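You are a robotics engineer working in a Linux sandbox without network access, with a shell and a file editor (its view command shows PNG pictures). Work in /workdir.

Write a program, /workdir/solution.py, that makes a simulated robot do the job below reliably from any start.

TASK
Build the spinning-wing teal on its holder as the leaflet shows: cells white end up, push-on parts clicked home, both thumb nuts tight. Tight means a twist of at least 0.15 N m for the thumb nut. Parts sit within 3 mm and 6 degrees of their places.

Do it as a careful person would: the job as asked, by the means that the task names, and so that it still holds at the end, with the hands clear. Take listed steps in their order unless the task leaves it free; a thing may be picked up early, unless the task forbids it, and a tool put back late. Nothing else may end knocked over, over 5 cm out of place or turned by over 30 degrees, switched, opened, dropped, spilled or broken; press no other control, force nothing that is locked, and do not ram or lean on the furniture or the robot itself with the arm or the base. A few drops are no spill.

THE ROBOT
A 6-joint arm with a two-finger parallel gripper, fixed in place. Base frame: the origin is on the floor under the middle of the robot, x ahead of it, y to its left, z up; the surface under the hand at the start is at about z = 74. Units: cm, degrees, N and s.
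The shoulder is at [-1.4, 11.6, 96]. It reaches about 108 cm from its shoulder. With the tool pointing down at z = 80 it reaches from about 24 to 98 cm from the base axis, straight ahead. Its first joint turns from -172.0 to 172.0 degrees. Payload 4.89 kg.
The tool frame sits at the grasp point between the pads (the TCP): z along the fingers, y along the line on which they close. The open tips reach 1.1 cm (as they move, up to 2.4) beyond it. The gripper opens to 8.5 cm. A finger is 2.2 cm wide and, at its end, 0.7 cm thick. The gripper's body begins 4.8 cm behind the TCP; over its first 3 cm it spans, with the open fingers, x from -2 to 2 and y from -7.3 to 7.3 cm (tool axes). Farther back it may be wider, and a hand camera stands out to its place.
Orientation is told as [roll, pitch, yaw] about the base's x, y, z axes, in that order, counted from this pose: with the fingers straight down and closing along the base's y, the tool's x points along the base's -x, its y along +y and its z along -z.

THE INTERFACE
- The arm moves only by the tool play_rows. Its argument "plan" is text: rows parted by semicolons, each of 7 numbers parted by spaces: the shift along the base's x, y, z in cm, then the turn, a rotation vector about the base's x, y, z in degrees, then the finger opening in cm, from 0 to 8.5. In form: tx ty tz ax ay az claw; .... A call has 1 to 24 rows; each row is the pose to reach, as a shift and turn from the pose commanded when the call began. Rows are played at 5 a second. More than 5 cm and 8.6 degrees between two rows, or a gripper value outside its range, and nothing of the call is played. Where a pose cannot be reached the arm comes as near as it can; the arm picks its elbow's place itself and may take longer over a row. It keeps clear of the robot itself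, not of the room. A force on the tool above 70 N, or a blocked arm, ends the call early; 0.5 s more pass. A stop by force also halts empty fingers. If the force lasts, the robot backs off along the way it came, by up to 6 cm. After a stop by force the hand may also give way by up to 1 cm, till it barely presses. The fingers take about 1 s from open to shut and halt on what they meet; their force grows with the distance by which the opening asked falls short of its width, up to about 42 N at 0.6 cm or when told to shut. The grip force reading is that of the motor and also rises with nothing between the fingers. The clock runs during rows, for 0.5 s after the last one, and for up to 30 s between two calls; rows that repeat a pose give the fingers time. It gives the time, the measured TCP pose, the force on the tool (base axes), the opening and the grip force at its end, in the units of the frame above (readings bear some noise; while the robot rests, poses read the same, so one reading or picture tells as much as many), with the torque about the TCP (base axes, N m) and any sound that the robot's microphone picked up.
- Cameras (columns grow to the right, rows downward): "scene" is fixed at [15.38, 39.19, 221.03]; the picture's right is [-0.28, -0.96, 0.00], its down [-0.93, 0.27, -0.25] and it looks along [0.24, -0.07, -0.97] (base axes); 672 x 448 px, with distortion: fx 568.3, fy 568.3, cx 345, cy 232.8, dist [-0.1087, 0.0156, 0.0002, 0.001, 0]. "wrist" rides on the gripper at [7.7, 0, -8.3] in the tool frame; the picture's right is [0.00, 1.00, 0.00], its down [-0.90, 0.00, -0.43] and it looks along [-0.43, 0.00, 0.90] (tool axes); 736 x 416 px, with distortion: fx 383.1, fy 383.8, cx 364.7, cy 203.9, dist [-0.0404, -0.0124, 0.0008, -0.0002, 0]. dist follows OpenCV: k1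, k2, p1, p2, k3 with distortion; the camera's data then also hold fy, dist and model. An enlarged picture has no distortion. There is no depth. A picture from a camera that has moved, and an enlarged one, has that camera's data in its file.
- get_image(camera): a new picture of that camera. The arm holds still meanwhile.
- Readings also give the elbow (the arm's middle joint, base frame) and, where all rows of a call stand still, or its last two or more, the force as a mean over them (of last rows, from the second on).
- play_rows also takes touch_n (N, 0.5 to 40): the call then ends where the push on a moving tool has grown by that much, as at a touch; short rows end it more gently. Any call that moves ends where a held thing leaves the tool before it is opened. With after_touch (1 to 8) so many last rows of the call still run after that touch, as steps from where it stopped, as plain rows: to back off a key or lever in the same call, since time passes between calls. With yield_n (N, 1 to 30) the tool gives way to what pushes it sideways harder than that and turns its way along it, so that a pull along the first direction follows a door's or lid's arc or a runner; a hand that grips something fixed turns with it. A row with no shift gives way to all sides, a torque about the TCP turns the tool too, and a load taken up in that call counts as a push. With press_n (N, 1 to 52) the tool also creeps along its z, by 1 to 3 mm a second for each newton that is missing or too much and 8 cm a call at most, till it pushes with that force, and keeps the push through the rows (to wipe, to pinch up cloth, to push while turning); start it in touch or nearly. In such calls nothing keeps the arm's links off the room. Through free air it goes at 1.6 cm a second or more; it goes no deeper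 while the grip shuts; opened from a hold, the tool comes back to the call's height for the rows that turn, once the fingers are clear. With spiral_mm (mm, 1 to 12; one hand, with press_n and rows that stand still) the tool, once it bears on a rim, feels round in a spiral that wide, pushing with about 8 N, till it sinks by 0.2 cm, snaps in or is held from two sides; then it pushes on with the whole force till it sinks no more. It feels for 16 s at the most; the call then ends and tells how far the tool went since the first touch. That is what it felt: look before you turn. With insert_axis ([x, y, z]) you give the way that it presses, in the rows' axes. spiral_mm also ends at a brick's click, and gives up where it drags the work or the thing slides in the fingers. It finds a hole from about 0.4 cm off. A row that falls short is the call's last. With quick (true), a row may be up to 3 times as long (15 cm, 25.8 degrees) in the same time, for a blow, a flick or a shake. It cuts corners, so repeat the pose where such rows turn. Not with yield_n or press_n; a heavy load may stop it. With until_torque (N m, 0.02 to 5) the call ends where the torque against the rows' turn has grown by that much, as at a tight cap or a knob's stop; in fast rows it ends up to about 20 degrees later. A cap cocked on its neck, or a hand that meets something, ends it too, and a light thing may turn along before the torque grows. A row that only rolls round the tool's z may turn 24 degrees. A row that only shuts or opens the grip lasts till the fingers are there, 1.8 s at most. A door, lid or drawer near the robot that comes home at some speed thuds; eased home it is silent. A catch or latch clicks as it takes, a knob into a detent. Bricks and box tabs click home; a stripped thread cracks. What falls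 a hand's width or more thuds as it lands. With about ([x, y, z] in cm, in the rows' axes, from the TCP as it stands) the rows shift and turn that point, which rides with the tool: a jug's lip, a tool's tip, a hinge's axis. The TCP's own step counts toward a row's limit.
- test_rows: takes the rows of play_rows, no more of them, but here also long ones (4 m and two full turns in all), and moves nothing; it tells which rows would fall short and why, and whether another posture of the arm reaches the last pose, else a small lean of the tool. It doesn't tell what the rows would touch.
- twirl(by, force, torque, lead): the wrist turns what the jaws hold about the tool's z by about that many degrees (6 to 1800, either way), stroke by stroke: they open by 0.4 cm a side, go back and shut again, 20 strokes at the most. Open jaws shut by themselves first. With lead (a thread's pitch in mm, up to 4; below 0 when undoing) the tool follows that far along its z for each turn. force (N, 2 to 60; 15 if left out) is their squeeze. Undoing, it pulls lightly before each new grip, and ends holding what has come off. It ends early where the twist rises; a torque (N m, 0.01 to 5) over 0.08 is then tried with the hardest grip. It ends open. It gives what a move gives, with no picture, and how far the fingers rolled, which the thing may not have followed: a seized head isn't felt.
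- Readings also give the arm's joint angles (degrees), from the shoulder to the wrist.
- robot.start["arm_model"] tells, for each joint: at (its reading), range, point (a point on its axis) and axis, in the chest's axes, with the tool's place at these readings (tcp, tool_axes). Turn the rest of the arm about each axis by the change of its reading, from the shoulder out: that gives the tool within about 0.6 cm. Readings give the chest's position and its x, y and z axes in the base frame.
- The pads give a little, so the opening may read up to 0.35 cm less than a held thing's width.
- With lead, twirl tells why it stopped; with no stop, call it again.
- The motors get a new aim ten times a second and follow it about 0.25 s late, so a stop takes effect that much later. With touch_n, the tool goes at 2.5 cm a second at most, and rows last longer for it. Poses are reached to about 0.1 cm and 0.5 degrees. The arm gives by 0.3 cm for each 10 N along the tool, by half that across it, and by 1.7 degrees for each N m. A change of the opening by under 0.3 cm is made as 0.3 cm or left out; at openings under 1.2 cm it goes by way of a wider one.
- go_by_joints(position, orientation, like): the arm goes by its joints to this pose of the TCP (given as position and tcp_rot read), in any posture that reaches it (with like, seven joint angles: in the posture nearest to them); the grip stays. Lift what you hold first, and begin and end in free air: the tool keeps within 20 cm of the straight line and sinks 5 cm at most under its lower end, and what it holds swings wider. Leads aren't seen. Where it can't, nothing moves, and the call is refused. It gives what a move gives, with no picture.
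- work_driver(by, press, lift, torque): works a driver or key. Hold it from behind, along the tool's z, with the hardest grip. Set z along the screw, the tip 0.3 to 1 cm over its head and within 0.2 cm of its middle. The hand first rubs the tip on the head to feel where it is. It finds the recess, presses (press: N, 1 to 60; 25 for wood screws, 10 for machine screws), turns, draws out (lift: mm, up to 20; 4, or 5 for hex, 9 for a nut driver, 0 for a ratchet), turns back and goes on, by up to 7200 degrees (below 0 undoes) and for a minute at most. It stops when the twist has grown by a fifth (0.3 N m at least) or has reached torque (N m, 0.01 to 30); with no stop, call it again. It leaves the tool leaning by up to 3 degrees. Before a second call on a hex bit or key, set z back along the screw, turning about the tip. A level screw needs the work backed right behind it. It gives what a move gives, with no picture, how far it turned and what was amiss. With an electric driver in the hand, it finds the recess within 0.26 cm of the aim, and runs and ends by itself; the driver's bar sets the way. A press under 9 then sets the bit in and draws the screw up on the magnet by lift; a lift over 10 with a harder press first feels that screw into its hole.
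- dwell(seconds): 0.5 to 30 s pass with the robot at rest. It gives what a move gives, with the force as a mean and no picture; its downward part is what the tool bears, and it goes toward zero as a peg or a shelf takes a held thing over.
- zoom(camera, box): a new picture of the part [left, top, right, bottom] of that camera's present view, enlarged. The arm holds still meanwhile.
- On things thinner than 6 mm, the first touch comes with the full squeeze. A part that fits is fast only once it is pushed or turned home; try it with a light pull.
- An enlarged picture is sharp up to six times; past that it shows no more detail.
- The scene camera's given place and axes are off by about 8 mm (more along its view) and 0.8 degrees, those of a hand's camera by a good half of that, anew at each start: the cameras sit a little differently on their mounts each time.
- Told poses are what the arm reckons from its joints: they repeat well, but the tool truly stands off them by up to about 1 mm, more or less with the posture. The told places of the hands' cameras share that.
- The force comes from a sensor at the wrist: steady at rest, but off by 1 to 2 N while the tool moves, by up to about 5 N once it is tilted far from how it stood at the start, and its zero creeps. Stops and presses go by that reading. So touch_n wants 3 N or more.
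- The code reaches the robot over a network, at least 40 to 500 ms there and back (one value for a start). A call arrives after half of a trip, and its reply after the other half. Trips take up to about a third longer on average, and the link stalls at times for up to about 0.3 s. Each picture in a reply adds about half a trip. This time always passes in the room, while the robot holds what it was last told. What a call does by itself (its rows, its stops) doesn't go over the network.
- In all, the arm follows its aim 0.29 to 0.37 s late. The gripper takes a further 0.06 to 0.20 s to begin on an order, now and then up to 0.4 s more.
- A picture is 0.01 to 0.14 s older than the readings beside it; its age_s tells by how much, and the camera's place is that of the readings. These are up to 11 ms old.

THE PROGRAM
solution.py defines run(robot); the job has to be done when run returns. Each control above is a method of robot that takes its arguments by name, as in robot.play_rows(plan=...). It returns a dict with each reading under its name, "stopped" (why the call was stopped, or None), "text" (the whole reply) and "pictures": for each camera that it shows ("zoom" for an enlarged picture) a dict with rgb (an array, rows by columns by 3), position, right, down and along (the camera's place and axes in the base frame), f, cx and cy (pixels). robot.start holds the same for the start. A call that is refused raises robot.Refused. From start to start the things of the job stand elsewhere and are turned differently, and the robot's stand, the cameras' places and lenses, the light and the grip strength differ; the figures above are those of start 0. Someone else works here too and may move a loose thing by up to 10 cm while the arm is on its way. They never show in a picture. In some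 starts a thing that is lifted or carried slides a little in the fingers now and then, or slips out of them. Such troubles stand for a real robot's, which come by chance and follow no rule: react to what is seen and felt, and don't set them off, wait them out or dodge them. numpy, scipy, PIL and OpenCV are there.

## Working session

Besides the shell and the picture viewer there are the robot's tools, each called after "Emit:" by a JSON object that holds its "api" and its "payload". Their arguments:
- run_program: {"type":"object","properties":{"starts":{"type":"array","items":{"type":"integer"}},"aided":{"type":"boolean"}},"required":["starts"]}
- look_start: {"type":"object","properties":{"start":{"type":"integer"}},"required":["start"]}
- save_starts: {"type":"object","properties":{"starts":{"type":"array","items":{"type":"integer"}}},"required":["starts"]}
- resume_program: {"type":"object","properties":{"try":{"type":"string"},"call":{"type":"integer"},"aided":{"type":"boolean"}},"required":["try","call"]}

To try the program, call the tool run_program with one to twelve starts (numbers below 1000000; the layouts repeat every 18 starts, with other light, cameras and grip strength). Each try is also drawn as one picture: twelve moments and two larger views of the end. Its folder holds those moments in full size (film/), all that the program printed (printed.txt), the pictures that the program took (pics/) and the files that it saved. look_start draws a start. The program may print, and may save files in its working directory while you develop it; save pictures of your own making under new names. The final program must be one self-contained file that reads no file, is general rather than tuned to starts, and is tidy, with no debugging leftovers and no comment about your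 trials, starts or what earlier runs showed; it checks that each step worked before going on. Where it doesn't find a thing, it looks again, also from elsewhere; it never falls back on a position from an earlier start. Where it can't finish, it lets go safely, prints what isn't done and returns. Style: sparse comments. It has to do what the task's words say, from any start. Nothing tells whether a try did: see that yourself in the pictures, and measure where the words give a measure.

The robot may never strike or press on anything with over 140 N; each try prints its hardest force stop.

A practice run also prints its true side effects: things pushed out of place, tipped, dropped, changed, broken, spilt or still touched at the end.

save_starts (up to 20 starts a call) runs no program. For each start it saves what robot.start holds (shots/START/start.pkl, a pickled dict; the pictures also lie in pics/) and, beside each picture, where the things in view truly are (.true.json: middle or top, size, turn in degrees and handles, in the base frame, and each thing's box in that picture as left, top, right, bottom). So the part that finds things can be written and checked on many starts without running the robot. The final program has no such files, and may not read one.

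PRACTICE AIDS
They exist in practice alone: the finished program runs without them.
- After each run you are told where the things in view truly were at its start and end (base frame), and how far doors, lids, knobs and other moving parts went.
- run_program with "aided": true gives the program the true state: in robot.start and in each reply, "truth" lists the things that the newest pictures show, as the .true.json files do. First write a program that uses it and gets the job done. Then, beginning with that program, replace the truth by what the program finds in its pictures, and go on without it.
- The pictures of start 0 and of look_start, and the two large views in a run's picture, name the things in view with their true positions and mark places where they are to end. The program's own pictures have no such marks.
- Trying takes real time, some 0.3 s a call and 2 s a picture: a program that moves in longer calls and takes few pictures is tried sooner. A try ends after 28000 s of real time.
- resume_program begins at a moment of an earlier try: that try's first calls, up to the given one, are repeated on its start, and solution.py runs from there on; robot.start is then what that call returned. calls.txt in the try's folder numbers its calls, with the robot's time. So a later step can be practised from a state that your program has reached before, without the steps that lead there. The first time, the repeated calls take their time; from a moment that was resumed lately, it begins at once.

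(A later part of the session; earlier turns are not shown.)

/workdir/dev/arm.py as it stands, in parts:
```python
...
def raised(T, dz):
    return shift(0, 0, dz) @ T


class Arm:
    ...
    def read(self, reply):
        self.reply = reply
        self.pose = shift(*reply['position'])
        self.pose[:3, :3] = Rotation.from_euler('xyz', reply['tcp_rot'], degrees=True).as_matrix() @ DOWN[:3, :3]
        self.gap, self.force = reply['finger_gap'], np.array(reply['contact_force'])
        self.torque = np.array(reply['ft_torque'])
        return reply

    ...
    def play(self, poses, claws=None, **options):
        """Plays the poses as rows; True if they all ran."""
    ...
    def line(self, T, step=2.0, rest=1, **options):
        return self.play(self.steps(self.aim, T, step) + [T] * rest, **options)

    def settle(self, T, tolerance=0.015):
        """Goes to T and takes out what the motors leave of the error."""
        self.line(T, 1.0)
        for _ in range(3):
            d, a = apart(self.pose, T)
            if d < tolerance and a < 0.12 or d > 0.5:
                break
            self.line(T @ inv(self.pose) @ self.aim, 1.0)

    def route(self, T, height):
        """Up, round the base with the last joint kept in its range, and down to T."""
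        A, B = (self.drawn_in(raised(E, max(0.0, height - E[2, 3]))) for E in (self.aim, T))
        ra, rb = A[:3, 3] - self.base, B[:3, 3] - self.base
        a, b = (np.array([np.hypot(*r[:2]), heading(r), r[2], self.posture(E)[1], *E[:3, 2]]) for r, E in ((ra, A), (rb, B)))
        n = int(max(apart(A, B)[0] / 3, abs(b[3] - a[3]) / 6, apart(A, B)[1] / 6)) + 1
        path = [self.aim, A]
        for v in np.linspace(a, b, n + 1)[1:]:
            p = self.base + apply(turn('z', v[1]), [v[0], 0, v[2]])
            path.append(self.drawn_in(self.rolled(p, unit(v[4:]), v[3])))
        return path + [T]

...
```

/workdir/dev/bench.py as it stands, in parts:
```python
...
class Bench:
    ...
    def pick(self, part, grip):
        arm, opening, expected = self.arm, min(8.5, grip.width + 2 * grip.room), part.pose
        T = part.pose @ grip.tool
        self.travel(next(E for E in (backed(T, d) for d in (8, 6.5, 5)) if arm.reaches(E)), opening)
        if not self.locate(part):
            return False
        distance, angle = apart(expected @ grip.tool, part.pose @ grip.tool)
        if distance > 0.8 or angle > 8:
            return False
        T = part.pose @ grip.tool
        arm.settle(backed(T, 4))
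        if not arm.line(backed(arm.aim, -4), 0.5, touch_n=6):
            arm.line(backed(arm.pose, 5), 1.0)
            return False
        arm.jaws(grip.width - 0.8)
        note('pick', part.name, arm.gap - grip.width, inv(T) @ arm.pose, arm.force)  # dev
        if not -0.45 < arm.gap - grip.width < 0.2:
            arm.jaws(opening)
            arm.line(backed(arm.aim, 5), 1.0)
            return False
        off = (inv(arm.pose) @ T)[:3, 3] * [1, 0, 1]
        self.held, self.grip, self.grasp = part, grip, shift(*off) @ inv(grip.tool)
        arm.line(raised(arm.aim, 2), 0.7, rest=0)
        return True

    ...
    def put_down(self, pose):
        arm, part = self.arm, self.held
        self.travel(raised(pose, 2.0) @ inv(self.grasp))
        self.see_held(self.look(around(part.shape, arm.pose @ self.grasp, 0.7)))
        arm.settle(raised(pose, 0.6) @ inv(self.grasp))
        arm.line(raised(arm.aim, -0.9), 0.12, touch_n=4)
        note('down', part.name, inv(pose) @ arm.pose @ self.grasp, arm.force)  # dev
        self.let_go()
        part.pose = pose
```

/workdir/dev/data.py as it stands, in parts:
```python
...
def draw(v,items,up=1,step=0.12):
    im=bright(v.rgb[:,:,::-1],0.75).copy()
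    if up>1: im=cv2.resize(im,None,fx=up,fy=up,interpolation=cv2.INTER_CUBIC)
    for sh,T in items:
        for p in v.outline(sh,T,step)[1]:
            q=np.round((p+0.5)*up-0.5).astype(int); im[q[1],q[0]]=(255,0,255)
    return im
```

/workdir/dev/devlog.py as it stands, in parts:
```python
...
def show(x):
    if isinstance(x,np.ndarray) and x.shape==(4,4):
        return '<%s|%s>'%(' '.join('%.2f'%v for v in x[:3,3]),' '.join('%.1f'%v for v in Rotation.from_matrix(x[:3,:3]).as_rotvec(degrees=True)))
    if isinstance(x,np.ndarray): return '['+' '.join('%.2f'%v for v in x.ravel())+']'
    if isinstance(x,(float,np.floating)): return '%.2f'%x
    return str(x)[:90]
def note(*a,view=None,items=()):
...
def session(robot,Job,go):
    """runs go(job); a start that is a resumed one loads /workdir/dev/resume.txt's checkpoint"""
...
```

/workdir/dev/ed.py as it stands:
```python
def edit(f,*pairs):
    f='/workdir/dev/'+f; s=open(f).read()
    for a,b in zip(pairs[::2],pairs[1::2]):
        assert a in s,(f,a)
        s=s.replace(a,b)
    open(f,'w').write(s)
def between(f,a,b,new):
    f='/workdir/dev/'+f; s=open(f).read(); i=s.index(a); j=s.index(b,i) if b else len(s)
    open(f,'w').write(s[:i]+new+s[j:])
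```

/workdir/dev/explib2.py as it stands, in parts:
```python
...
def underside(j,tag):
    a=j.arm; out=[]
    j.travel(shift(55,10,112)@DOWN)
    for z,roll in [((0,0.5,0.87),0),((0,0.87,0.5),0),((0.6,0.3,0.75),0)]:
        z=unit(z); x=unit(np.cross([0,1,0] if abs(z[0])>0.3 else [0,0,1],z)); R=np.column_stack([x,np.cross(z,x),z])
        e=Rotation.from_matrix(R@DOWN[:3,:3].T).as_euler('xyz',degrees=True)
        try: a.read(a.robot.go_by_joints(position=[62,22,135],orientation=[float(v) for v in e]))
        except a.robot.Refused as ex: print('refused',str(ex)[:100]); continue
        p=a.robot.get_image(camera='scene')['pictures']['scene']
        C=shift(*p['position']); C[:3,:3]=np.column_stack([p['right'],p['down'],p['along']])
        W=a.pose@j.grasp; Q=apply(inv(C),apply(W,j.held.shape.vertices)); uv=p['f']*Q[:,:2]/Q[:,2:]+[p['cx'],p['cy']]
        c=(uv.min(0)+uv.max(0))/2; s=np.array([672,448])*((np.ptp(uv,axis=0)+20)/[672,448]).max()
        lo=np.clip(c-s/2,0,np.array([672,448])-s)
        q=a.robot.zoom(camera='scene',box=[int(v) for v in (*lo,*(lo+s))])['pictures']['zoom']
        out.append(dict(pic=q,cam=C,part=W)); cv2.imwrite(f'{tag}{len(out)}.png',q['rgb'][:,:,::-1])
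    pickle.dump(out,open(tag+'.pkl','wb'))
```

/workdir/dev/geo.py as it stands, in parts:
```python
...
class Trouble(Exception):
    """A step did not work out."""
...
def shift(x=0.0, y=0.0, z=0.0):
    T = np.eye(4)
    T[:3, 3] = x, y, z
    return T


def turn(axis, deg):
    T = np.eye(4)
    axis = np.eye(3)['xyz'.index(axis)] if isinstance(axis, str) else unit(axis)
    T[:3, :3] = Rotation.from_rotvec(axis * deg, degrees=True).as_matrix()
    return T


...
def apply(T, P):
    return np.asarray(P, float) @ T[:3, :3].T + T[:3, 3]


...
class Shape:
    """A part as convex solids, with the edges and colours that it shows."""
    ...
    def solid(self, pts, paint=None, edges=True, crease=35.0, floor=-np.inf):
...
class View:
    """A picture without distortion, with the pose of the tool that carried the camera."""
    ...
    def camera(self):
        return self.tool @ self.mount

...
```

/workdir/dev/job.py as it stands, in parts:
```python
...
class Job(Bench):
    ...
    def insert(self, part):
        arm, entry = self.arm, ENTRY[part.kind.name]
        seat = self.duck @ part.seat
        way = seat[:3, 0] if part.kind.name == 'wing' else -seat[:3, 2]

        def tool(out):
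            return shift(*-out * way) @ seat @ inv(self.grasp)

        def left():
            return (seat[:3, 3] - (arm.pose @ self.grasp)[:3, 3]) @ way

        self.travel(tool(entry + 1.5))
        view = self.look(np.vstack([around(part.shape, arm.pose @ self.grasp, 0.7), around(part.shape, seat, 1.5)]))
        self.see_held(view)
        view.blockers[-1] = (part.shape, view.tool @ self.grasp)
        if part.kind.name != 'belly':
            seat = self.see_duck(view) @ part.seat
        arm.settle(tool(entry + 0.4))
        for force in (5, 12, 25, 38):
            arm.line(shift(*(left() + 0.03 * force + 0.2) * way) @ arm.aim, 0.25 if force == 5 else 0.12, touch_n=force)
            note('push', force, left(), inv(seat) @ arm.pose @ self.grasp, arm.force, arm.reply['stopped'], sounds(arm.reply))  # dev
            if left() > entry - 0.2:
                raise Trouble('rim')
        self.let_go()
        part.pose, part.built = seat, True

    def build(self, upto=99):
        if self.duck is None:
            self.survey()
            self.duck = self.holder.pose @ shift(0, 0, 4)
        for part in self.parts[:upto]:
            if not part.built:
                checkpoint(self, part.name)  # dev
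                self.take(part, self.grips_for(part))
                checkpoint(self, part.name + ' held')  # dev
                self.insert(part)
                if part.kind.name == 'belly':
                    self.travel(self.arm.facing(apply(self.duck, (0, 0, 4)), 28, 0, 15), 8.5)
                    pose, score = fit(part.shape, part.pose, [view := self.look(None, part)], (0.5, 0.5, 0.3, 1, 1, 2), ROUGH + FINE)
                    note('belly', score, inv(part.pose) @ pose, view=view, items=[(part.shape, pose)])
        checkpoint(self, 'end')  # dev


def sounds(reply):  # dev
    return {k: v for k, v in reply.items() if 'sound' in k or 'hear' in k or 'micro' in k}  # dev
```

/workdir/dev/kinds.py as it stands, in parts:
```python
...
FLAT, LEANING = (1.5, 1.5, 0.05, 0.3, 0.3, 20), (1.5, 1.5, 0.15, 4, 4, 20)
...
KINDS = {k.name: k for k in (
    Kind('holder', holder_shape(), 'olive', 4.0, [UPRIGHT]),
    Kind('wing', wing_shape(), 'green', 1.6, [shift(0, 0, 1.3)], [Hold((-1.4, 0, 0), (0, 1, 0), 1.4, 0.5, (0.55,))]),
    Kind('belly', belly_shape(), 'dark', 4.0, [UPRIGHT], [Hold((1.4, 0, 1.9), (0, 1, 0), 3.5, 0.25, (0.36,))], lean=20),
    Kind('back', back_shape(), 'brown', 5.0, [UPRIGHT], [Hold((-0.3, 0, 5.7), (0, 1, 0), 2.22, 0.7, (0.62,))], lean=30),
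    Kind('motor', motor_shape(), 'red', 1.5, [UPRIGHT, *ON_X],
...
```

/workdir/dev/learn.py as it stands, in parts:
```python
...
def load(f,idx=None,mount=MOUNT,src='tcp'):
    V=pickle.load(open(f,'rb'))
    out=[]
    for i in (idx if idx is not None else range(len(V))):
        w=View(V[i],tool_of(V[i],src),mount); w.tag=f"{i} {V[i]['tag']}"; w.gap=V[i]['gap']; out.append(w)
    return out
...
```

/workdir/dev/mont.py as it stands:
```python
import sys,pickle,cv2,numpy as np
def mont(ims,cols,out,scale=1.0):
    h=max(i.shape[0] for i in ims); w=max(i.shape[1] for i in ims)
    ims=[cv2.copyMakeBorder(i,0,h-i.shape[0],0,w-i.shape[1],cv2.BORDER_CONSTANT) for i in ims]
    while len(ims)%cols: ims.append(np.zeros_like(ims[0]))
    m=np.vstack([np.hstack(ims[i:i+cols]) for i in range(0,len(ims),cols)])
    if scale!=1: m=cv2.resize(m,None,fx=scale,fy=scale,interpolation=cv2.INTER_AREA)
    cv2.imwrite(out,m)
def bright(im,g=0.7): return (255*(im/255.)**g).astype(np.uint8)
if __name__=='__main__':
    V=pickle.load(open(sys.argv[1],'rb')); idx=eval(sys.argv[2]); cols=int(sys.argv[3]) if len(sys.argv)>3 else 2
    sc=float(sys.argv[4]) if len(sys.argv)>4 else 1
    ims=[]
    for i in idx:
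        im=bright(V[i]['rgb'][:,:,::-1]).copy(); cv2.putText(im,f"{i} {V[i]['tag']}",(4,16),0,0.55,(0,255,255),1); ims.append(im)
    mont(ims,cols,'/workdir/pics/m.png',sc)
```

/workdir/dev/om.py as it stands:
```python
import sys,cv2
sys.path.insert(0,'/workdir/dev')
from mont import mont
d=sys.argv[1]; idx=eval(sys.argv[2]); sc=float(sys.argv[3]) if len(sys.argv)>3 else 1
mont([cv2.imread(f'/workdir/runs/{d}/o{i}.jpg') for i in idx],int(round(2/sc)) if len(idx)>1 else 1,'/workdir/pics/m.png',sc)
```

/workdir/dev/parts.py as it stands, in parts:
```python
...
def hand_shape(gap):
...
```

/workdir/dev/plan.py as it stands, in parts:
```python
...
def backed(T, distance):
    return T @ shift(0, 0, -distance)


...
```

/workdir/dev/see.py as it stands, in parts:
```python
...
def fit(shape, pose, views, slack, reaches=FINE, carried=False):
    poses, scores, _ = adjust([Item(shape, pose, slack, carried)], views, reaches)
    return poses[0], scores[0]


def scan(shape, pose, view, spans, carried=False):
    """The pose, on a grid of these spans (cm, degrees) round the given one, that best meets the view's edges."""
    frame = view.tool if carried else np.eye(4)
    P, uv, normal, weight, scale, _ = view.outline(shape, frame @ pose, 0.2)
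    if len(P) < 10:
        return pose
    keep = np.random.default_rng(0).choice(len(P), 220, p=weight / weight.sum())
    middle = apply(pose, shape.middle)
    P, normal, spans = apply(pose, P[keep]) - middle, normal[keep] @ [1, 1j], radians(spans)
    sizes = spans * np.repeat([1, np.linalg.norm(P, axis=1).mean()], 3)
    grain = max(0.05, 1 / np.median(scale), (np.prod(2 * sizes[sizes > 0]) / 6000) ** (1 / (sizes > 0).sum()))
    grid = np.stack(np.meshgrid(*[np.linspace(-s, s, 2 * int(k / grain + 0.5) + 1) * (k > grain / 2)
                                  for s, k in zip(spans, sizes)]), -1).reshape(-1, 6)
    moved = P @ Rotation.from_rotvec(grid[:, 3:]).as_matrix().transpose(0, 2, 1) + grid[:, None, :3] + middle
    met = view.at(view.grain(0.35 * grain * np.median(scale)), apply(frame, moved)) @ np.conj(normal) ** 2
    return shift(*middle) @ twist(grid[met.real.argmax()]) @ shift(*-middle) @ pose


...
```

Emit:
{"api": "resume_program", "payload": {"try": "009_start0", "call": 30}}

```text
start 0: the program ran to its end; ended at 81 s after 4 calls; force stops 0; side effects: teal belly is still touched; picture: runs/011_start0/film.png
truly, at the start (base frame, cm): battery cell middle [47.8, 23.0, 75.6], turned -154.0 degrees; battery cell middle [43.1, 47.4, 75.6], turned -53.0 degrees; teal tail middle [74.8, 35.1, 74.4], turned -8.0 degrees; back shell middle [73.6, 50.7, 77.2], turned 172.0 degrees; belly shell middle [55.8, 34.7, 78.5], turned -178.0 degrees; wing motor middle [74.5, 23.7, 76.2], turned -14.0 degrees; battery bridge middle [71.2, 62.7, 74.5], turned -67.0 degrees; remote receiver middle [69.7, 2.3, 74.6], turned -139.0 degrees; thumb nut middle [47.7, 58.5, 74.7], turned 144.0 degrees; thumb nut middle [44.7, 64.1,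 74.7], turned -7.0 degrees; teal head middle [56.7, 4.8, 75.7], turned 74.0 degrees; decoy wing middle [49.3, -14.0, 76.0], turned 0.0 degrees; decoy wing middle [60.3, -14.0, 76.0], turned 0.0 degrees
truly, at the end (base frame, cm): battery cell middle [47.8, 23.0, 75.6], turned -154.0 degrees; battery cell middle [43.1, 47.4, 75.6], turned -53.0 degrees; teal tail middle [74.8, 35.1, 74.4], turned -8.0 degrees; back shell middle [73.6, 50.7, 77.2], turned 172.0 degrees; belly shell middle [56.5, 10.0, 112.6], turned 180.0 degrees; wing motor middle [74.5, 23.7, 76.2], turned -14.0 degrees; battery bridge middle [71.2, 62.7, 74.5], turned -67.0 degrees; thumb nut middle [47.7, 58.5, 74.7], turned 144.0 degrees; thumb nut middle [44.7, 64.1, 74.7], turned -7.0 degrees; teal head middle [56.7, 4.8, 75.7], turned 74.0 degrees; decoy wing middle [49.3, -14.0, 76.0], turned 0.0 degrees; decoy wing middle [60.3, -14.0, 76.0], turned 0.0 degrees
refused it found no way there; nothing moved
refused it found no way there; nothing moved
refused it found no way there; nothing moved
```

```bash
cd /workdir && python3 - <<'E'
import sys,glob,cv2; sys.path.insert(0,'dev')
from mont import *
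f=sorted(glob.glob('runs/011_start0/u?.png')); print(f); mont([bright(cv2.imread(x)) for x in f[:2]],2,'pics/m.png')
E
```

```text
[]Traceback (most recent call last):
  File "<stdin>", line 3, in <module>
  File "/workdir/dev/mont.py", line 3, in mont
    h=max(i.shape[0] for i in ims); w=max(i.shape[1] for i in ims)
ValueError: max() iterable argument is empty
```

View /workdir/pics/m.png

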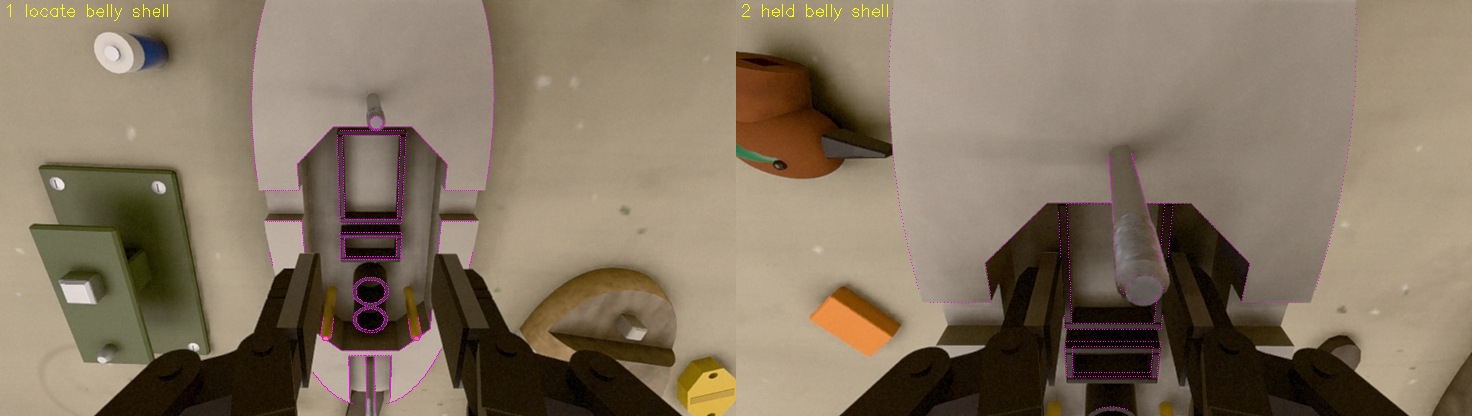

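```bash
cd /workdir && python3 - <<'E'
s=open('dev/explib2.py').read()
i=s.index("    for z,roll"); j=s.index("        p=a.robot.get_image")
s=s[:i]+'''    for pitch,at in [(90,(75,15,128)),(160,(68,20,148))]:
        a.line(shift(*at)@turn('y',-pitch)@DOWN,2.0,rest=3); print(a.reply['stopped'],a.reply['position'],a.reply['tcp_rot'])
        if pitch<100: continue
'''+s[j:]
open('dev/explib2.py','w').write(s)
E
```

```text
(no output)
```

Emit:
{"api": "resume_program", "payload": {"try": "009_start0", "call": 30}}

```text
start 0: the program ran to its end; ended at 89 s after 5 calls; force stops 0; side effects: teal belly is still touched; picture: runs/012_start0/film.png
truly, at the start (base frame, cm): battery cell middle [47.8, 23.0, 75.6], turned -154.0 degrees; battery cell middle [43.1, 47.4, 75.6], turned -53.0 degrees; teal tail middle [74.8, 35.1, 74.4], turned -8.0 degrees; back shell middle [73.6, 50.7, 77.2], turned 172.0 degrees; belly shell middle [55.8, 34.7, 78.5], turned -178.0 degrees; wing motor middle [74.5, 23.7, 76.2], turned -14.0 degrees; battery bridge middle [71.2, 62.7, 74.5], turned -67.0 degrees; remote receiver middle [69.7, 2.3, 74.6], turned -139.0 degrees; thumb nut middle [47.7, 58.5, 74.7], turned 144.0 degrees; thumb nut middle [44.7, 64.1, 74.7], turned -7.0 degrees; teal head middle [56.7, 4.8, 75.7], turned 74.0 degrees; decoy wing middle [49.3, -14.0, 76.0], turned 0.0 degrees; decoy wing middle [60.3, -14.0, 76.0], turned 0.0 degrees
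truly, at the end (base frame, cm): battery cell middle [47.8, 23.0, 75.6], turned -154.0 degrees; battery cell middle [43.1, 47.4, 75.6], turned -53.0 degrees; teal tail middle [74.8, 35.1, 74.4], turned -8.0 degrees; back shell middle [73.6, 50.7, 77.2], turned 172.0 degrees; belly shell middle [66.6, 20.0, 148.4], turned 0.0 degrees; wing motor middle [74.5, 23.7, 76.2], turned -14.0 degrees; battery bridge middle [71.2, 62.7, 74.5], turned -67.0 degrees; remote receiver middle [69.7, 2.3, 74.6], turned -139.0 degrees; thumb nut middle [47.7, 58.5, 74.7], turned 144.0 degrees; thumb nut middle [44.7, 64.1, 74.7], turned -7.0 degrees; teal head middle [56.7, 4.8, 75.7], turned 74.0 degrees; decoy wing middle [60.3, -14.0, 76.0], turned 0.0 degrees
None [74.97, 14.99, 127.99] [84.9, -90.0, -85.0]
None [68.07, 20.01, 148.01] [-179.8, -20.0, 179.7]
```

View /workdir/runs/012_start0/u1.png

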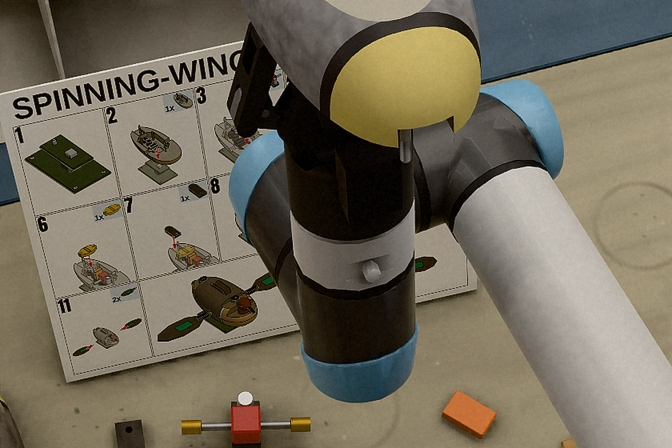

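```bash
cd /workdir && sed -i 's/(160,(68,20,148))/(165,(54,24,142))/' dev/explib2.py
```

```text
(no output)
```

Emit:
{"api": "resume_program", "payload": {"try": "009_start0", "call": 30}}

```text
start 0: the program ran to its end; ended at 89 s after 5 calls; force stops 0; side effects: teal belly is still touched; picture: runs/013_start0/film.png
truly, at the start (base frame, cm): battery cell middle [47.8, 23.0, 75.6], turned -154.0 degrees; battery cell middle [43.1, 47.4, 75.6], turned -53.0 degrees; teal tail middle [74.8, 35.1, 74.4], turned -8.0 degrees; back shell middle [73.6, 50.7, 77.2], turned 172.0 degrees; belly shell middle [55.8, 34.7, 78.5], turned -178.0 degrees; wing motor middle [74.5, 23.7, 76.2], turned -14.0 degrees; battery bridge middle [71.2, 62.7, 74.5], turned -67.0 degrees; remote receiver middle [69.7, 2.3, 74.6], turned -139.0 degrees; thumb nut middle [47.7, 58.5, 74.7], turned 144.0 degrees; thumb nut middle [44.7, 64.1, 74.7], turned -7.0 degrees; teal head middle [56.7, 4.8, 75.7], turned 74.0 degrees; decoy wing middle [49.3, -14.0, 76.0], turned 0.0 degrees; decoy wing middle [60.3, -14.0, 76.0], turned 0.0 degrees
truly, at the end (base frame, cm): battery cell middle [47.8, 23.0, 75.6], turned -154.0 degrees; battery cell middle [43.1, 47.4, 75.6], turned -53.0 degrees; teal tail middle [74.8, 35.1, 74.4], turned -8.0 degrees; back shell middle [73.6, 50.7, 77.2], turned 172.0 degrees; belly shell middle [56.4, 22.4, 139.7], turned 0.0 degrees; wing motor middle [74.5, 23.7, 76.2], turned -14.0 degrees; battery bridge middle [71.2, 62.7, 74.5], turned -67.0 degrees; thumb nut middle [47.7, 58.5, 74.7], turned 144.0 degrees; thumb nut middle [44.7, 64.1, 74.7], turned -7.0 degrees; teal head middle [56.7, 4.8, 75.7], turned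 74.0 degrees; decoy wing middle [49.3, -14.0, 76.0], turned 0.0 degrees; decoy wing middle [60.3, -14.0, 76.0], turned 0.0 degrees
None [75.0, 14.99, 127.97] [-136.0, -89.9, 136.1]
None [57.88, 22.45, 139.65] [179.9, -28.7, -179.9]
```

View /workdir/runs/013_start0/u1.png

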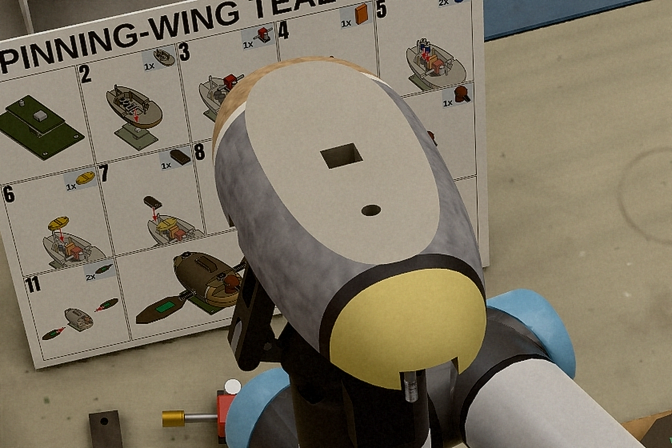

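```bash
cd /workdir/dev && python3 - <<'E'
from data import *
d=pickle.load(open('/workdir/runs/013_start0/u.pkl','rb'))[0]; q=d['pic']
C=shift(*q['position']); C[:3,:3]=np.column_stack([q['right'],q['down'],q['along']])
v=View(q,inv(d['part'])@C,np.eye(4)); eye=v.camera[:3,3]
im=q['rgb'].astype(int); m=(np.abs(im-im[120,330]).max(2)<14).astype(np.uint8)
m=cv2.morphologyEx(cv2.medianBlur(m,5),cv2.MORPH_OPEN,np.ones((5,5)))
n,l=cv2.connectedComponents(m); cs,_=cv2.findContours((l==l[120,330]).astype(np.uint8),cv2.RETR_CCOMP,cv2.CHAIN_APPROX_NONE)
for c in cs:
    if len(c)<25: continue
    r=np.c_[(c[:,0]-v.centre)/v.f,np.ones(len(c))]@v.camera[:3,:3].T; P=eye-r*eye[2]/r[:,2:]
    print(len(c),P.min(0).round(2),P.max(0).round(2),((P.min(0)+P.max(0))/2).round(2))
E
```

```text
552 [-8.58 -2.91  0.  ] [10.7   4.84  0.  ] [1.06 0.96 0.  ]
53 [-4.83  0.35  0.  ] [-3.55  1.42  0.  ] [-4.19  0.89  0.  ]
104 [-0.05 -0.02  0.  ] [2.08 1.91 0.  ] [1.01 0.95 0.  ]
```

```bash
cd /workdir/dev && python3 - <<'E'
from ed import *
between('arm.py','    def settle','    def route','')
edit('bench.py',"arm.settle(backed(T, 4))","arm.line(backed(T, 4), 1.5, rest=0)","arm.line(backed(arm.aim, -4), 0.5, touch_n=6)","arm.line(T, 0.5, touch_n=6)",
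"arm.settle(raised(pose, 0.6) @ inv(self.grasp))","arm.line(raised(pose, 0.6) @ inv(self.grasp), 0.7)")
edit('job.py',"arm.settle(tool(entry + 0.4))","arm.line(tool(entry + 0.5), 0.5)","self.holder.pose @ shift(0, 0, 4)","self.holder.pose @ shift(2, 0, 4)",
"""            if left() > entry - 0.2:
                raise Trouble('rim')
""","""            if left() > entry - 0.2:
                arm.play([arm.aim] * 3, press_n=15, spiral_mm=4, insert_axis=[float(k) for k in way])
                note('spiral', left(), inv(seat) @ arm.pose @ self.grasp, arm.force, sounds(arm.reply))  # dev
            if left() > entry - 0.2:
                raise Trouble('rim')
""")
between('job.py','def sounds',None,'''def sounds(reply):  # dev
    return [k + '=' + str(v) for k, v in reply.items() if k not in KNOWN], [l for l in reply['text'].split('\\n') if l.split(':')[0] not in reply and not l.startswith('stopped')]  # dev
KNOWN = ['stopped', 'text', 'time_s', 'position', 'tcp_rot', 'contact_force', 'mean force', 'ft_torque', 'finger_gap', 'grip_force', 'joint angles', 'elbow', "joints allow a turn about the tool's z of", 'chest position', 'chest axes', 'pictures']  # dev
''')
edit('job.py',"arm.force, arm.reply['stopped'], sounds","arm.force, bool(arm.reply['stopped']), sounds")
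E
cat > ../solution.py <<'E'
import sys; sys.path.insert(0,'/workdir/dev')
from job import *
import devlog
def go(j):
    j.duck=j.holder.pose@shift(2,0,4)
    j.build(7)
def run(robot): devlog.session(robot,Job,go)
E
echo /workdir/runs/009_start0/cp21.pkl > resume.txt
cat > n.sh <<'E'
d=$(ls -d /workdir/runs/* | tail -1); echo $d $(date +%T); grep -v ' spot ' $d/notes.txt | sed 's/(\[\], \[\])//' | cut -c1-${1:-200}
E
```

```text
(no output)
```

Emit:
{"api": "resume_program", "payload": {"try": "009_start0", "call": 21}}

```text
start 0: the program ran to its end; ended at 416 s after 154 calls; force stops 0; side effects: none; picture: runs/014_start0/film.png
truly, at the start (base frame, cm): battery cell middle [47.8, 23.0, 75.6], turned -154.0 degrees; battery cell middle [43.1, 47.4, 75.6], turned -53.0 degrees; teal tail middle [74.8, 35.1, 74.4], turned -8.0 degrees; back shell middle [73.6, 50.7, 77.2], turned 172.0 degrees; belly shell middle [55.8, 34.7, 78.5], turned -178.0 degrees; wing motor middle [74.5, 23.7, 76.2], turned -14.0 degrees; battery bridge middle [71.2, 62.7, 74.5], turned -67.0 degrees; remote receiver middle [69.7, 2.3, 74.6], turned -139.0 degrees; thumb nut middle [47.7, 58.5, 74.7], turned 144.0 degrees; thumb nut middle [44.7, 64.1, 74.7], turned -7.0 degrees; teal head middle [56.7, 4.8, 75.7], turned 74.0 degrees; decoy wing middle [49.3, -14.0, 76.0], turned 0.0 degrees; decoy wing middle [60.3, -14.0, 76.0], turned 0.0 degrees
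truly, at the end (base frame, cm): teal tail middle [72.1, 19.0, 81.5], turned -179.0 degrees; back shell middle [73.6, 50.7, 77.2], turned 172.0 degrees; belly shell middle [59.6, 19.0, 82.5], turned 180.0 degrees; wing motor middle [57.4, 19.0, 81.6], turned 180.0 degrees; battery bridge middle [65.5, 19.0, 83.4], turned -180.0 degrees; remote receiver middle [61.6, 19.0, 81.7], turned 0.0 degrees; thumb nut middle [47.7, 58.5, 74.7], turned 144.0 degrees; thumb nut middle [44.7, 64.1, 74.7], turned -7.0 degrees; teal head middle [56.7, 4.8, 75.7], turned 74.0 degrees; decoy wing middle [49.3, -14.0, 76.0], turned 0.0 degrees; decoy wing middle [60.3, -14.0, 76.0], turned 0.0 degrees; leaflet middle [92.7, 18.1, 87.3], turned -92.0 degrees
```

```bash
sh /workdir/dev/n.sh
```

```text
/workdir/runs/014_start0 18:24:08
21 == CP belly shell
23 locate belly shell 0.86 <0.06 0.03 -0.00|0.0 0.1 0.2> #1
26 pick belly shell 0.02 <-0.01 0.01 -0.04|0.1 0.1 0.2> [-0.10 -0.20 0.20]
27 == CP belly shell held
29 held belly shell 0.62 <0.03 0.00 0.02|-0.1 -0.2 -0.2> free 0.59 <0.04 -0.00 -0.16|0.0 -2.0 -0.3> #2
31 push 5 0.93 <-0.00 -0.00 0.93|-0.2 0.0 0.1> [-0.50 -0.10 -2.00] True (["stopped in row 4=the force on the tool changed by as much as was asked; the commanded p
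32 spiral -0.03 <0.21 0.01 -0.03|-0.2 0.1 0.1> [0.60 0.20 -1.40] (['the tool went since the first touch=[-0.18, -0.02, -0.9]', 'heard=snap', 'stopped in ro
33 push 12 -0.04 <0.21 0.01 -0.04|-0.2 0.1 0.1> [-1.20 0.20 3.30] True (["stopped in row 6=the force on the tool changed by as much as was asked; the commanded p
34 push 25 -0.03 <0.20 0.00 -0.03|-0.2 0.2 0.2> [-1.30 -0.30 3.10] True (["stopped in row 9=the force on the tool changed by as much as was asked; the commanded p
35 push 38 -0.05 <0.20 0.00 -0.05|-0.2 0.3 0.2> [-9.00 -1.00 31.80] False 
39 belly 0.87 <0.19 0.04 -0.00|-0.1 0.0 0.0> #3
39 == CP wing motor
41 locate wing motor 0.87 <-0.13 -0.02 -0.01|0.0 -0.0 -0.2> #4
44 pick wing motor 0.00 <-0.01 0.01 0.01|0.2 0.1 0.1> [-0.20 0.10 0.70]
47 held wing motor 0.85 <0.04 0.03 0.04|-1.7 -0.3 -0.4> free 0.67 <-0.02 0.02 0.04|-1.4 -6.7 -0.0> #5
49 down wing motor <-0.02 0.06 0.02|0.2 0.1 -0.3> [-0.70 0.90 0.90]
54 locate wing motor 0.80 <-0.05 0.03 -0.01|-0.0 -0.0 -0.1> #6
57 pick wing motor 0.00 <0.04 0.00 -0.01|0.4 -0.2 -0.1> [-0.40 0.20 0.30]
58 == CP wing motor held
61 held wing motor 0.86 <0.08 0.01 0.01|-0.5 0.1 0.0> free 0.86 <0.07 0.01 0.02|-0.5 0.1 0.0> #7
61 duck 0.56 <0.12 0.03 0.02|0.0 0.0 -0.4> #8
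63 push 5 0.78 <0.02 0.04 0.78|0.1 -0.1 0.1> [-0.90 -0.50 -1.60] True (["stopped in row 4=the force on the tool changed by as much as was asked; the commanded p
64 spiral 0.26 <0.18 0.03 0.26|-0.5 1.3 0.4> [0.30 0.50 -0.40] (['the tool went since the first touch=[-0.28, -0.09, 0.06]', 'stopped in row 3=it sank an
65 push 12 0.25 <0.16 0.05 0.25|-0.4 1.2 0.4> [-0.40 -0.20 1.60] True (["stopped in row 7=the force on the tool changed by as much as was asked; the commanded p
66 push 25 -0.03 <0.01 -0.02 -0.03|-0.4 1.5 0.4> [-1.10 1.60 21.60] False (['heard=snap, snap'], [])
67 push 38 -0.34 <-0.09 -0.03 -0.34|-0.6 2.5 0.4> [-4.60 -0.70 43.70] False 
69 == CP receiver
71 locate receiver 0.85 <-0.01 -0.15 -0.06|-0.2 0.0 0.0> #9
74 pick receiver 0.00 <0.04 -0.00 -0.08|-0.2 0.1 0.3> [1.80 0.70 6.30]
78 held receiver 0.70 <0.09 -0.00 -0.01|0.2 -0.4 -0.2> free 0.70 <0.10 -0.00 -0.03|0.1 -1.9 -0.2> #10
80 down receiver <0.04 -0.09 0.01|-0.1 0.1 -0.1> [-1.20 -0.50 1.80]
85 locate receiver 0.57 <-0.10 0.10 0.01|-0.0 0.1 -0.3> #11
88 pick receiver 0.00 <0.07 0.04 -0.01|-0.2 0.1 0.2> [-1.00 0.30 -0.10]
89 == CP receiver held
91 held receiver 0.72 <0.13 -0.00 -0.04|-0.0 -1.1 -0.0> free 0.61 <0.27 -0.04 -0.24|0.0 -2.0 0.0> #12
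91 duck 0.82 <0.19 0.02 -0.02|-0.0 0.0 -0.0> #13
93 push 5 1.16 <-0.04 -0.04 1.16|-0.2 0.3 -0.2> [-1.00 -0.10 0.40] True (["stopped in row 3=the force on the tool changed by as much as was asked; the commanded p
94 spiral 0.08 <0.08 -0.01 0.08|-0.2 0.2 -0.0> [-3.40 0.40 1.90] (['the tool went since the first touch=[-0.12, -0.02, -1.1]', 'heard=snap', 'stopped in ro
95 push 12 0.08 <0.09 -0.01 0.08|-0.2 0.2 -0.0> [-1.20 0.20 0.60] True (["stopped in row 6=the force on the tool changed by as much as was asked; the commanded p
96 push 25 0.07 <0.08 -0.01 0.07|-0.2 0.2 -0.0> [-7.00 -0.40 23.70] False 
97 push 38 -0.60 <-0.06 0.00 -0.60|-0.2 0.4 -0.0> [-8.10 -1.80 41.10] False 
99 == CP front cell
101 locate front cell 0.58 <0.20 0.15 0.00|0.0 -0.0 0.0> #14
104 pick front cell -0.02 <-0.01 -0.04 0.03|-0.0 0.1 0.1> [-1.20 0.10 -0.10]
107 held front cell 0.84 <-0.01 0.00 -0.01|0.3 -3.2 0.1> free 0.84 <0.01 -0.00 -0.04|0.3 -3.3 0.1> #15
109 down front cell <-0.04 -0.06 0.01|0.1 0.1 0.2> [-0.50 -0.60 0.50]
114 locate front cell 0.92 <-0.08 -0.06 0.02|-0.0 -0.0 -0.0> #16
117 pick front cell -0.02 <0.01 -0.02 -0.02|-0.2 0.1 0.1> [-0.90 0.20 0.00]
118 == CP front cell held
120 held front cell 0.89 <0.02 0.01 0.01|-0.1 -1.5 0.1> free 0.89 <0.01 0.01 0.02|-0.1 -1.5 0.1> #17
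120 duck 0.78 <0.18 -0.00 -0.01|-0.0 -0.0 -0.0> #18
122 push 5 0.06 <0.06 -0.01 0.06|-0.1 -0.1 -0.2> [-1.10 -0.20 0.50] True (["stopped in row 11=the force on the tool changed by as much as was asked; the commanded 
123 push 12 0.05 <0.05 -0.01 0.05|-0.1 -0.1 -0.2> [-1.10 -0.10 0.90] True (["stopped in row 7=the force on the tool changed by as much as was asked; the commanded p
124 push 25 0.00 <-0.04 -0.00 0.00|-0.1 0.1 -0.2> [-5.10 -0.40 21.80] False 
125 push 38 -0.12 <-0.07 -0.01 -0.12|-0.1 0.4 -0.2> [-11.60 -2.60 50.10] False 
127 == CP rear cell
129 locate rear cell 0.87 <0.05 -0.11 0.02|-0.0 -0.1 -0.0> #19
132 pick rear cell -0.02 <-0.02 -0.00 0.03|0.0 0.2 -0.1> [-0.90 -0.70 0.30]
133 == CP rear cell held
135 held rear cell 0.85 <-0.02 0.02 -0.00|-0.5 -1.5 0.1> free 0.85 <-0.02 0.02 -0.00|-0.5 -1.6 0.1> #20
135 duck 0.77 <0.20 0.02 0.00|-0.0 0.0 -0.0> #21
137 push 5 0.02 <0.05 -0.02 0.02|-0.2 -0.4 -0.1> [-0.80 -0.10 0.60] True (["stopped in row 11=the force on the tool changed by as much as was asked; the commanded 
138 push 12 0.02 <0.03 -0.02 0.02|-0.2 -0.4 -0.1> [-0.70 0.20 1.10] True (["stopped in row 6=the force on the tool changed by as much as was asked; the commanded p
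139 push 25 -0.06 <-0.05 0.02 -0.06|-0.1 -0.2 -0.1> [-4.70 -0.80 21.60] False 
140 push 38 -0.10 <-0.10 -0.02 -0.10|-0.1 0.1 -0.1> [-10.50 -1.90 48.60] False 
142 == CP battery bridge
144 locate battery bridge 0.96 <-0.09 -0.08 -0.01|0.0 0.1 0.2> #22
147 pick battery bridge 0.02 <0.01 -0.00 -0.06|-0.3 -0.0 0.2> [-1.00 0.30 -0.10]
148 == CP battery bridge held
151 held battery bridge 0.93 <0.04 0.00 0.04|0.3 0.1 -0.2> free 0.93 <0.03 0.00 0.05|0.2 -0.0 -0.2> #23
151 duck 0.79 <0.18 0.02 -0.00|-0.0 0.0 -0.1> #24
153 push 5 0.18 <0.02 0.03 0.18|0.1 0.3 0.2> [-0.50 0.10 0.40] True (["stopped in row 7=the force on the tool changed by as much as was asked; the commanded p
154 push 12 0.17 <0.02 0.02 0.17|0.1 0.3 0.2> [-0.60 0.50 0.80] True (["stopped in row 7=the force on the tool changed by as much as was asked; the commanded p
155 push 25 0.03 <0.04 -0.00 0.03|0.1 0.4 0.2> [-6.30 -0.50 22.60] False (['heard=snap'], [])
156 push 38 -0.86 <-0.13 -0.02 -0.86|0.2 0.7 0.3> [-7.00 -2.10 33.00] False 
158 == CP tail
161 locate tail 0.99 <-0.15 -0.03 -0.04|0.0 0.1 0.3> #25
164 pick tail -0.02 <-0.00 0.02 0.03|-0.2 0.2 0.1> [-0.70 0.20 0.10]
165 == CP tail held
168 held tail 0.85 <-0.03 0.01 0.04|0.0 -1.1 0.1> free 0.93 <-0.04 0.01 0.08|0.0 -0.9 0.1> #26
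168 duck 0.79 <0.20 0.01 -0.01|-0.0 -0.0 -0.0> #27
170 push 5 0.68 <0.00 -0.04 0.68|-0.1 -0.2 -0.2> [-0.20 0.70 0.60] True (["stopped in row 21=the force on the tool changed by as much as was asked; the commanded 
171 push 12 0.68 <0.00 -0.04 0.68|-0.1 -0.2 -0.2> [-0.40 0.70 0.90] True (["stopped in row 7=the force on the tool changed by as much as was asked; the commanded p
172 push 25 0.65 <-0.00 -0.04 0.65|-0.1 0.3 -0.2> [-1.00 0.90 2.60] True (["stopped in row 12=the force on the tool changed by as much as was asked; the commanded 
173 push 38 0.67 <-0.00 -0.04 0.67|-0.2 0.1 -0.2> [-4.00 0.80 3.90] True (["stopped in row 17=the force on the tool changed by as much as was asked; the commanded 
175 == CP end
```

```bash
cd /workdir
python3 dev/om.py 014_start0 [11,12,13,8,18,27]
```

```text
(no output)
```

View /workdir/pics/m.png

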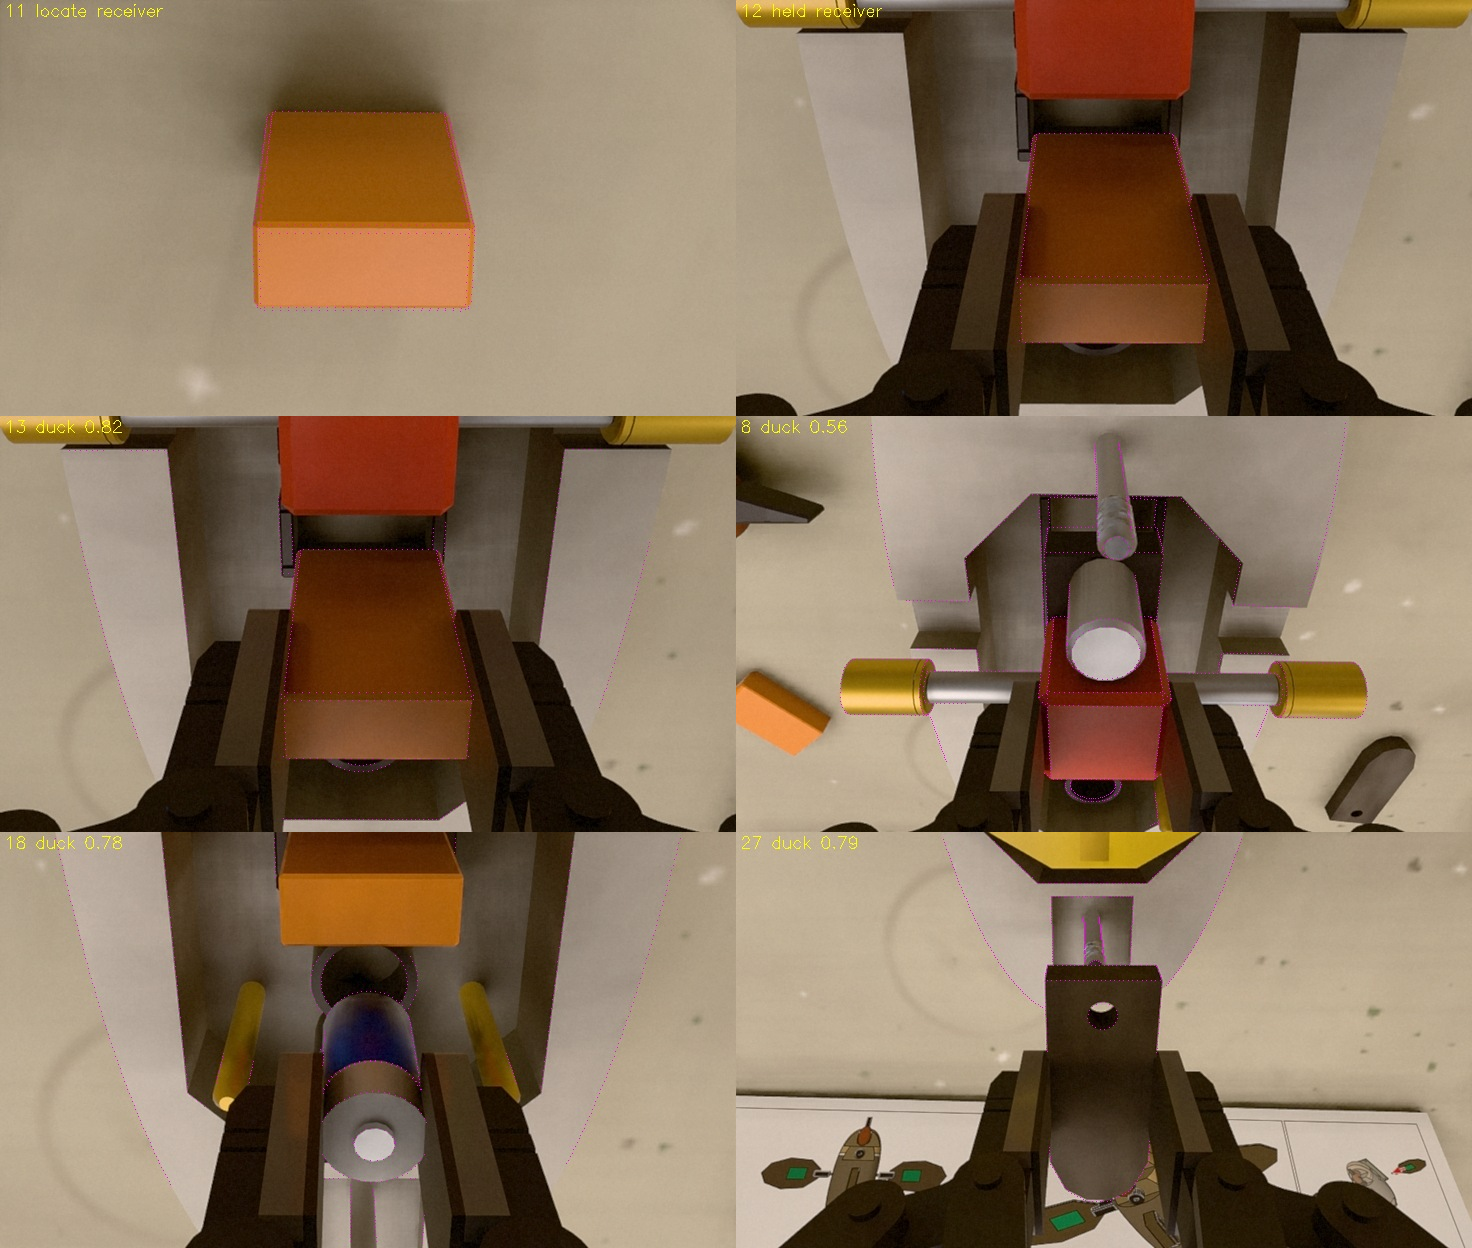

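```bash
cd /workdir/dev && cat >> data.py <<'E'
def saved(run,k):
    from kinds import KINDS
    d=pickle.load(open(f'/workdir/runs/{run}/v{k}.pkl','rb'))
    v=View(d,d['tool'],d['mount'],[(hand_shape(d['gap']),d['tool'])]+[(KINDS[n].shape,T) for n,T in d['blockers']])
    return v,[(KINDS[n].shape if n else None,T) for n,T in d['items']]
E
sed -i 's|grain = max(0.05, 1 / np.median(scale)|grain = max(0.02, 0.8 / np.median(scale)|' see.py
python3 - <<'E'
from data import *
from kinds import *
from devlog import show
for c in (0.06,0.08,0.1,0.12):
  sh=Shape().solid(box(-0.6,0.6,-1.4,1.4,0,4.6,c))
  for k,car in ((9,0),(11,0),(10,1),(12,1)):
    v,it=saved('014_start0',k); T=it[0][1]; v.blockers=v.blockers[:1]; F=v.tool if car else np.eye(4); X=inv(F)@T
    sl=(0.3,0.05,0.05,1,4,1) if car else FLAT
    Y=scan(sh,X,v,(0.15,0,0,0,3,0) if car else (0.15,0.15,0,0,0,1),car); Y,s=fit(sh,Y,[v],sl,(0.05,0.04,0.04,0.04),car)
    m=shift(*apply(X,sh.middle)); print(c,k,round(s,2),show(inv(m)@Y@inv(X)@m),end='  ')
  print()
E
```

```text
0.06 9 0.79 <0.04 0.04 -0.03|0.0 -0.0 -0.0>  0.06 11 0.67 <-0.01 0.04 -0.02|-0.1 -0.1 -0.0>  0.06 10 0.67 <-0.03 -0.01 0.03|-0.2 -1.9 0.2>  0.06 12 0.73 <-0.03 0.00 0.04|-0.0 0.1 0.1>  
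0.08 9 0.85 <-0.00 -0.00 -0.01|0.0 -0.0 0.0>  0.08 11 0.62 <-0.01 0.03 0.00|-0.2 -0.1 -0.1>  0.08 10 0.69 <0.00 -0.00 -0.01|0.0 -0.9 0.0>  0.08 12 0.71 <0.02 -0.00 -0.03|-0.0 -0.1 0.0>  
0.1 9 0.53 <-0.00 -0.00 -0.00|0.0 -0.0 0.0>  0.1 11 0.49 <-0.01 0.02 0.01|-0.3 -0.1 -0.0>  0.1 10 0.5 <-0.05 0.01 -0.01|0.1 -2.7 -0.1>  0.1 12 0.5 <0.03 -0.01 -0.01|-0.2 -0.3 -0.0>  
0.12 9 0.51 <-0.01 -0.01 0.02|0.0 -0.0 0.0>  0.12 11 0.42 <0.05 0.04 0.01|-0.1 -0.1 -0.1>  0.12 10 0.49 <-0.04 0.01 -0.03|0.4 -1.4 -0.3>  0.12 12 0.44 <-0.05 0.02 -0.01|0.7 2.3 0.4>  
```

```bash
cd /workdir/dev && python3 - <<'E'
from data import *
from kinds import *
v,it=saved('014_start0',11); a=draw(v,it,3,0.08)[300:1000,720:1460]
v,it=saved('014_start0',12); b=draw(v,it,3,0.08)[370:1070,780:1500]
mont([a,b],2,'/workdir/pics/m.png')
print({k:round(float(x),3) for k,x in pickle.load(open('recv.pkl','rb')).items()})
E
```

```text
{'X': 69.812, 'Y': 2.485, 'Z': 74.0, 'A': 41.539, 'l': 2.131, 'w': 1.252, 'h': 1.102, 'c': -0.132}
```

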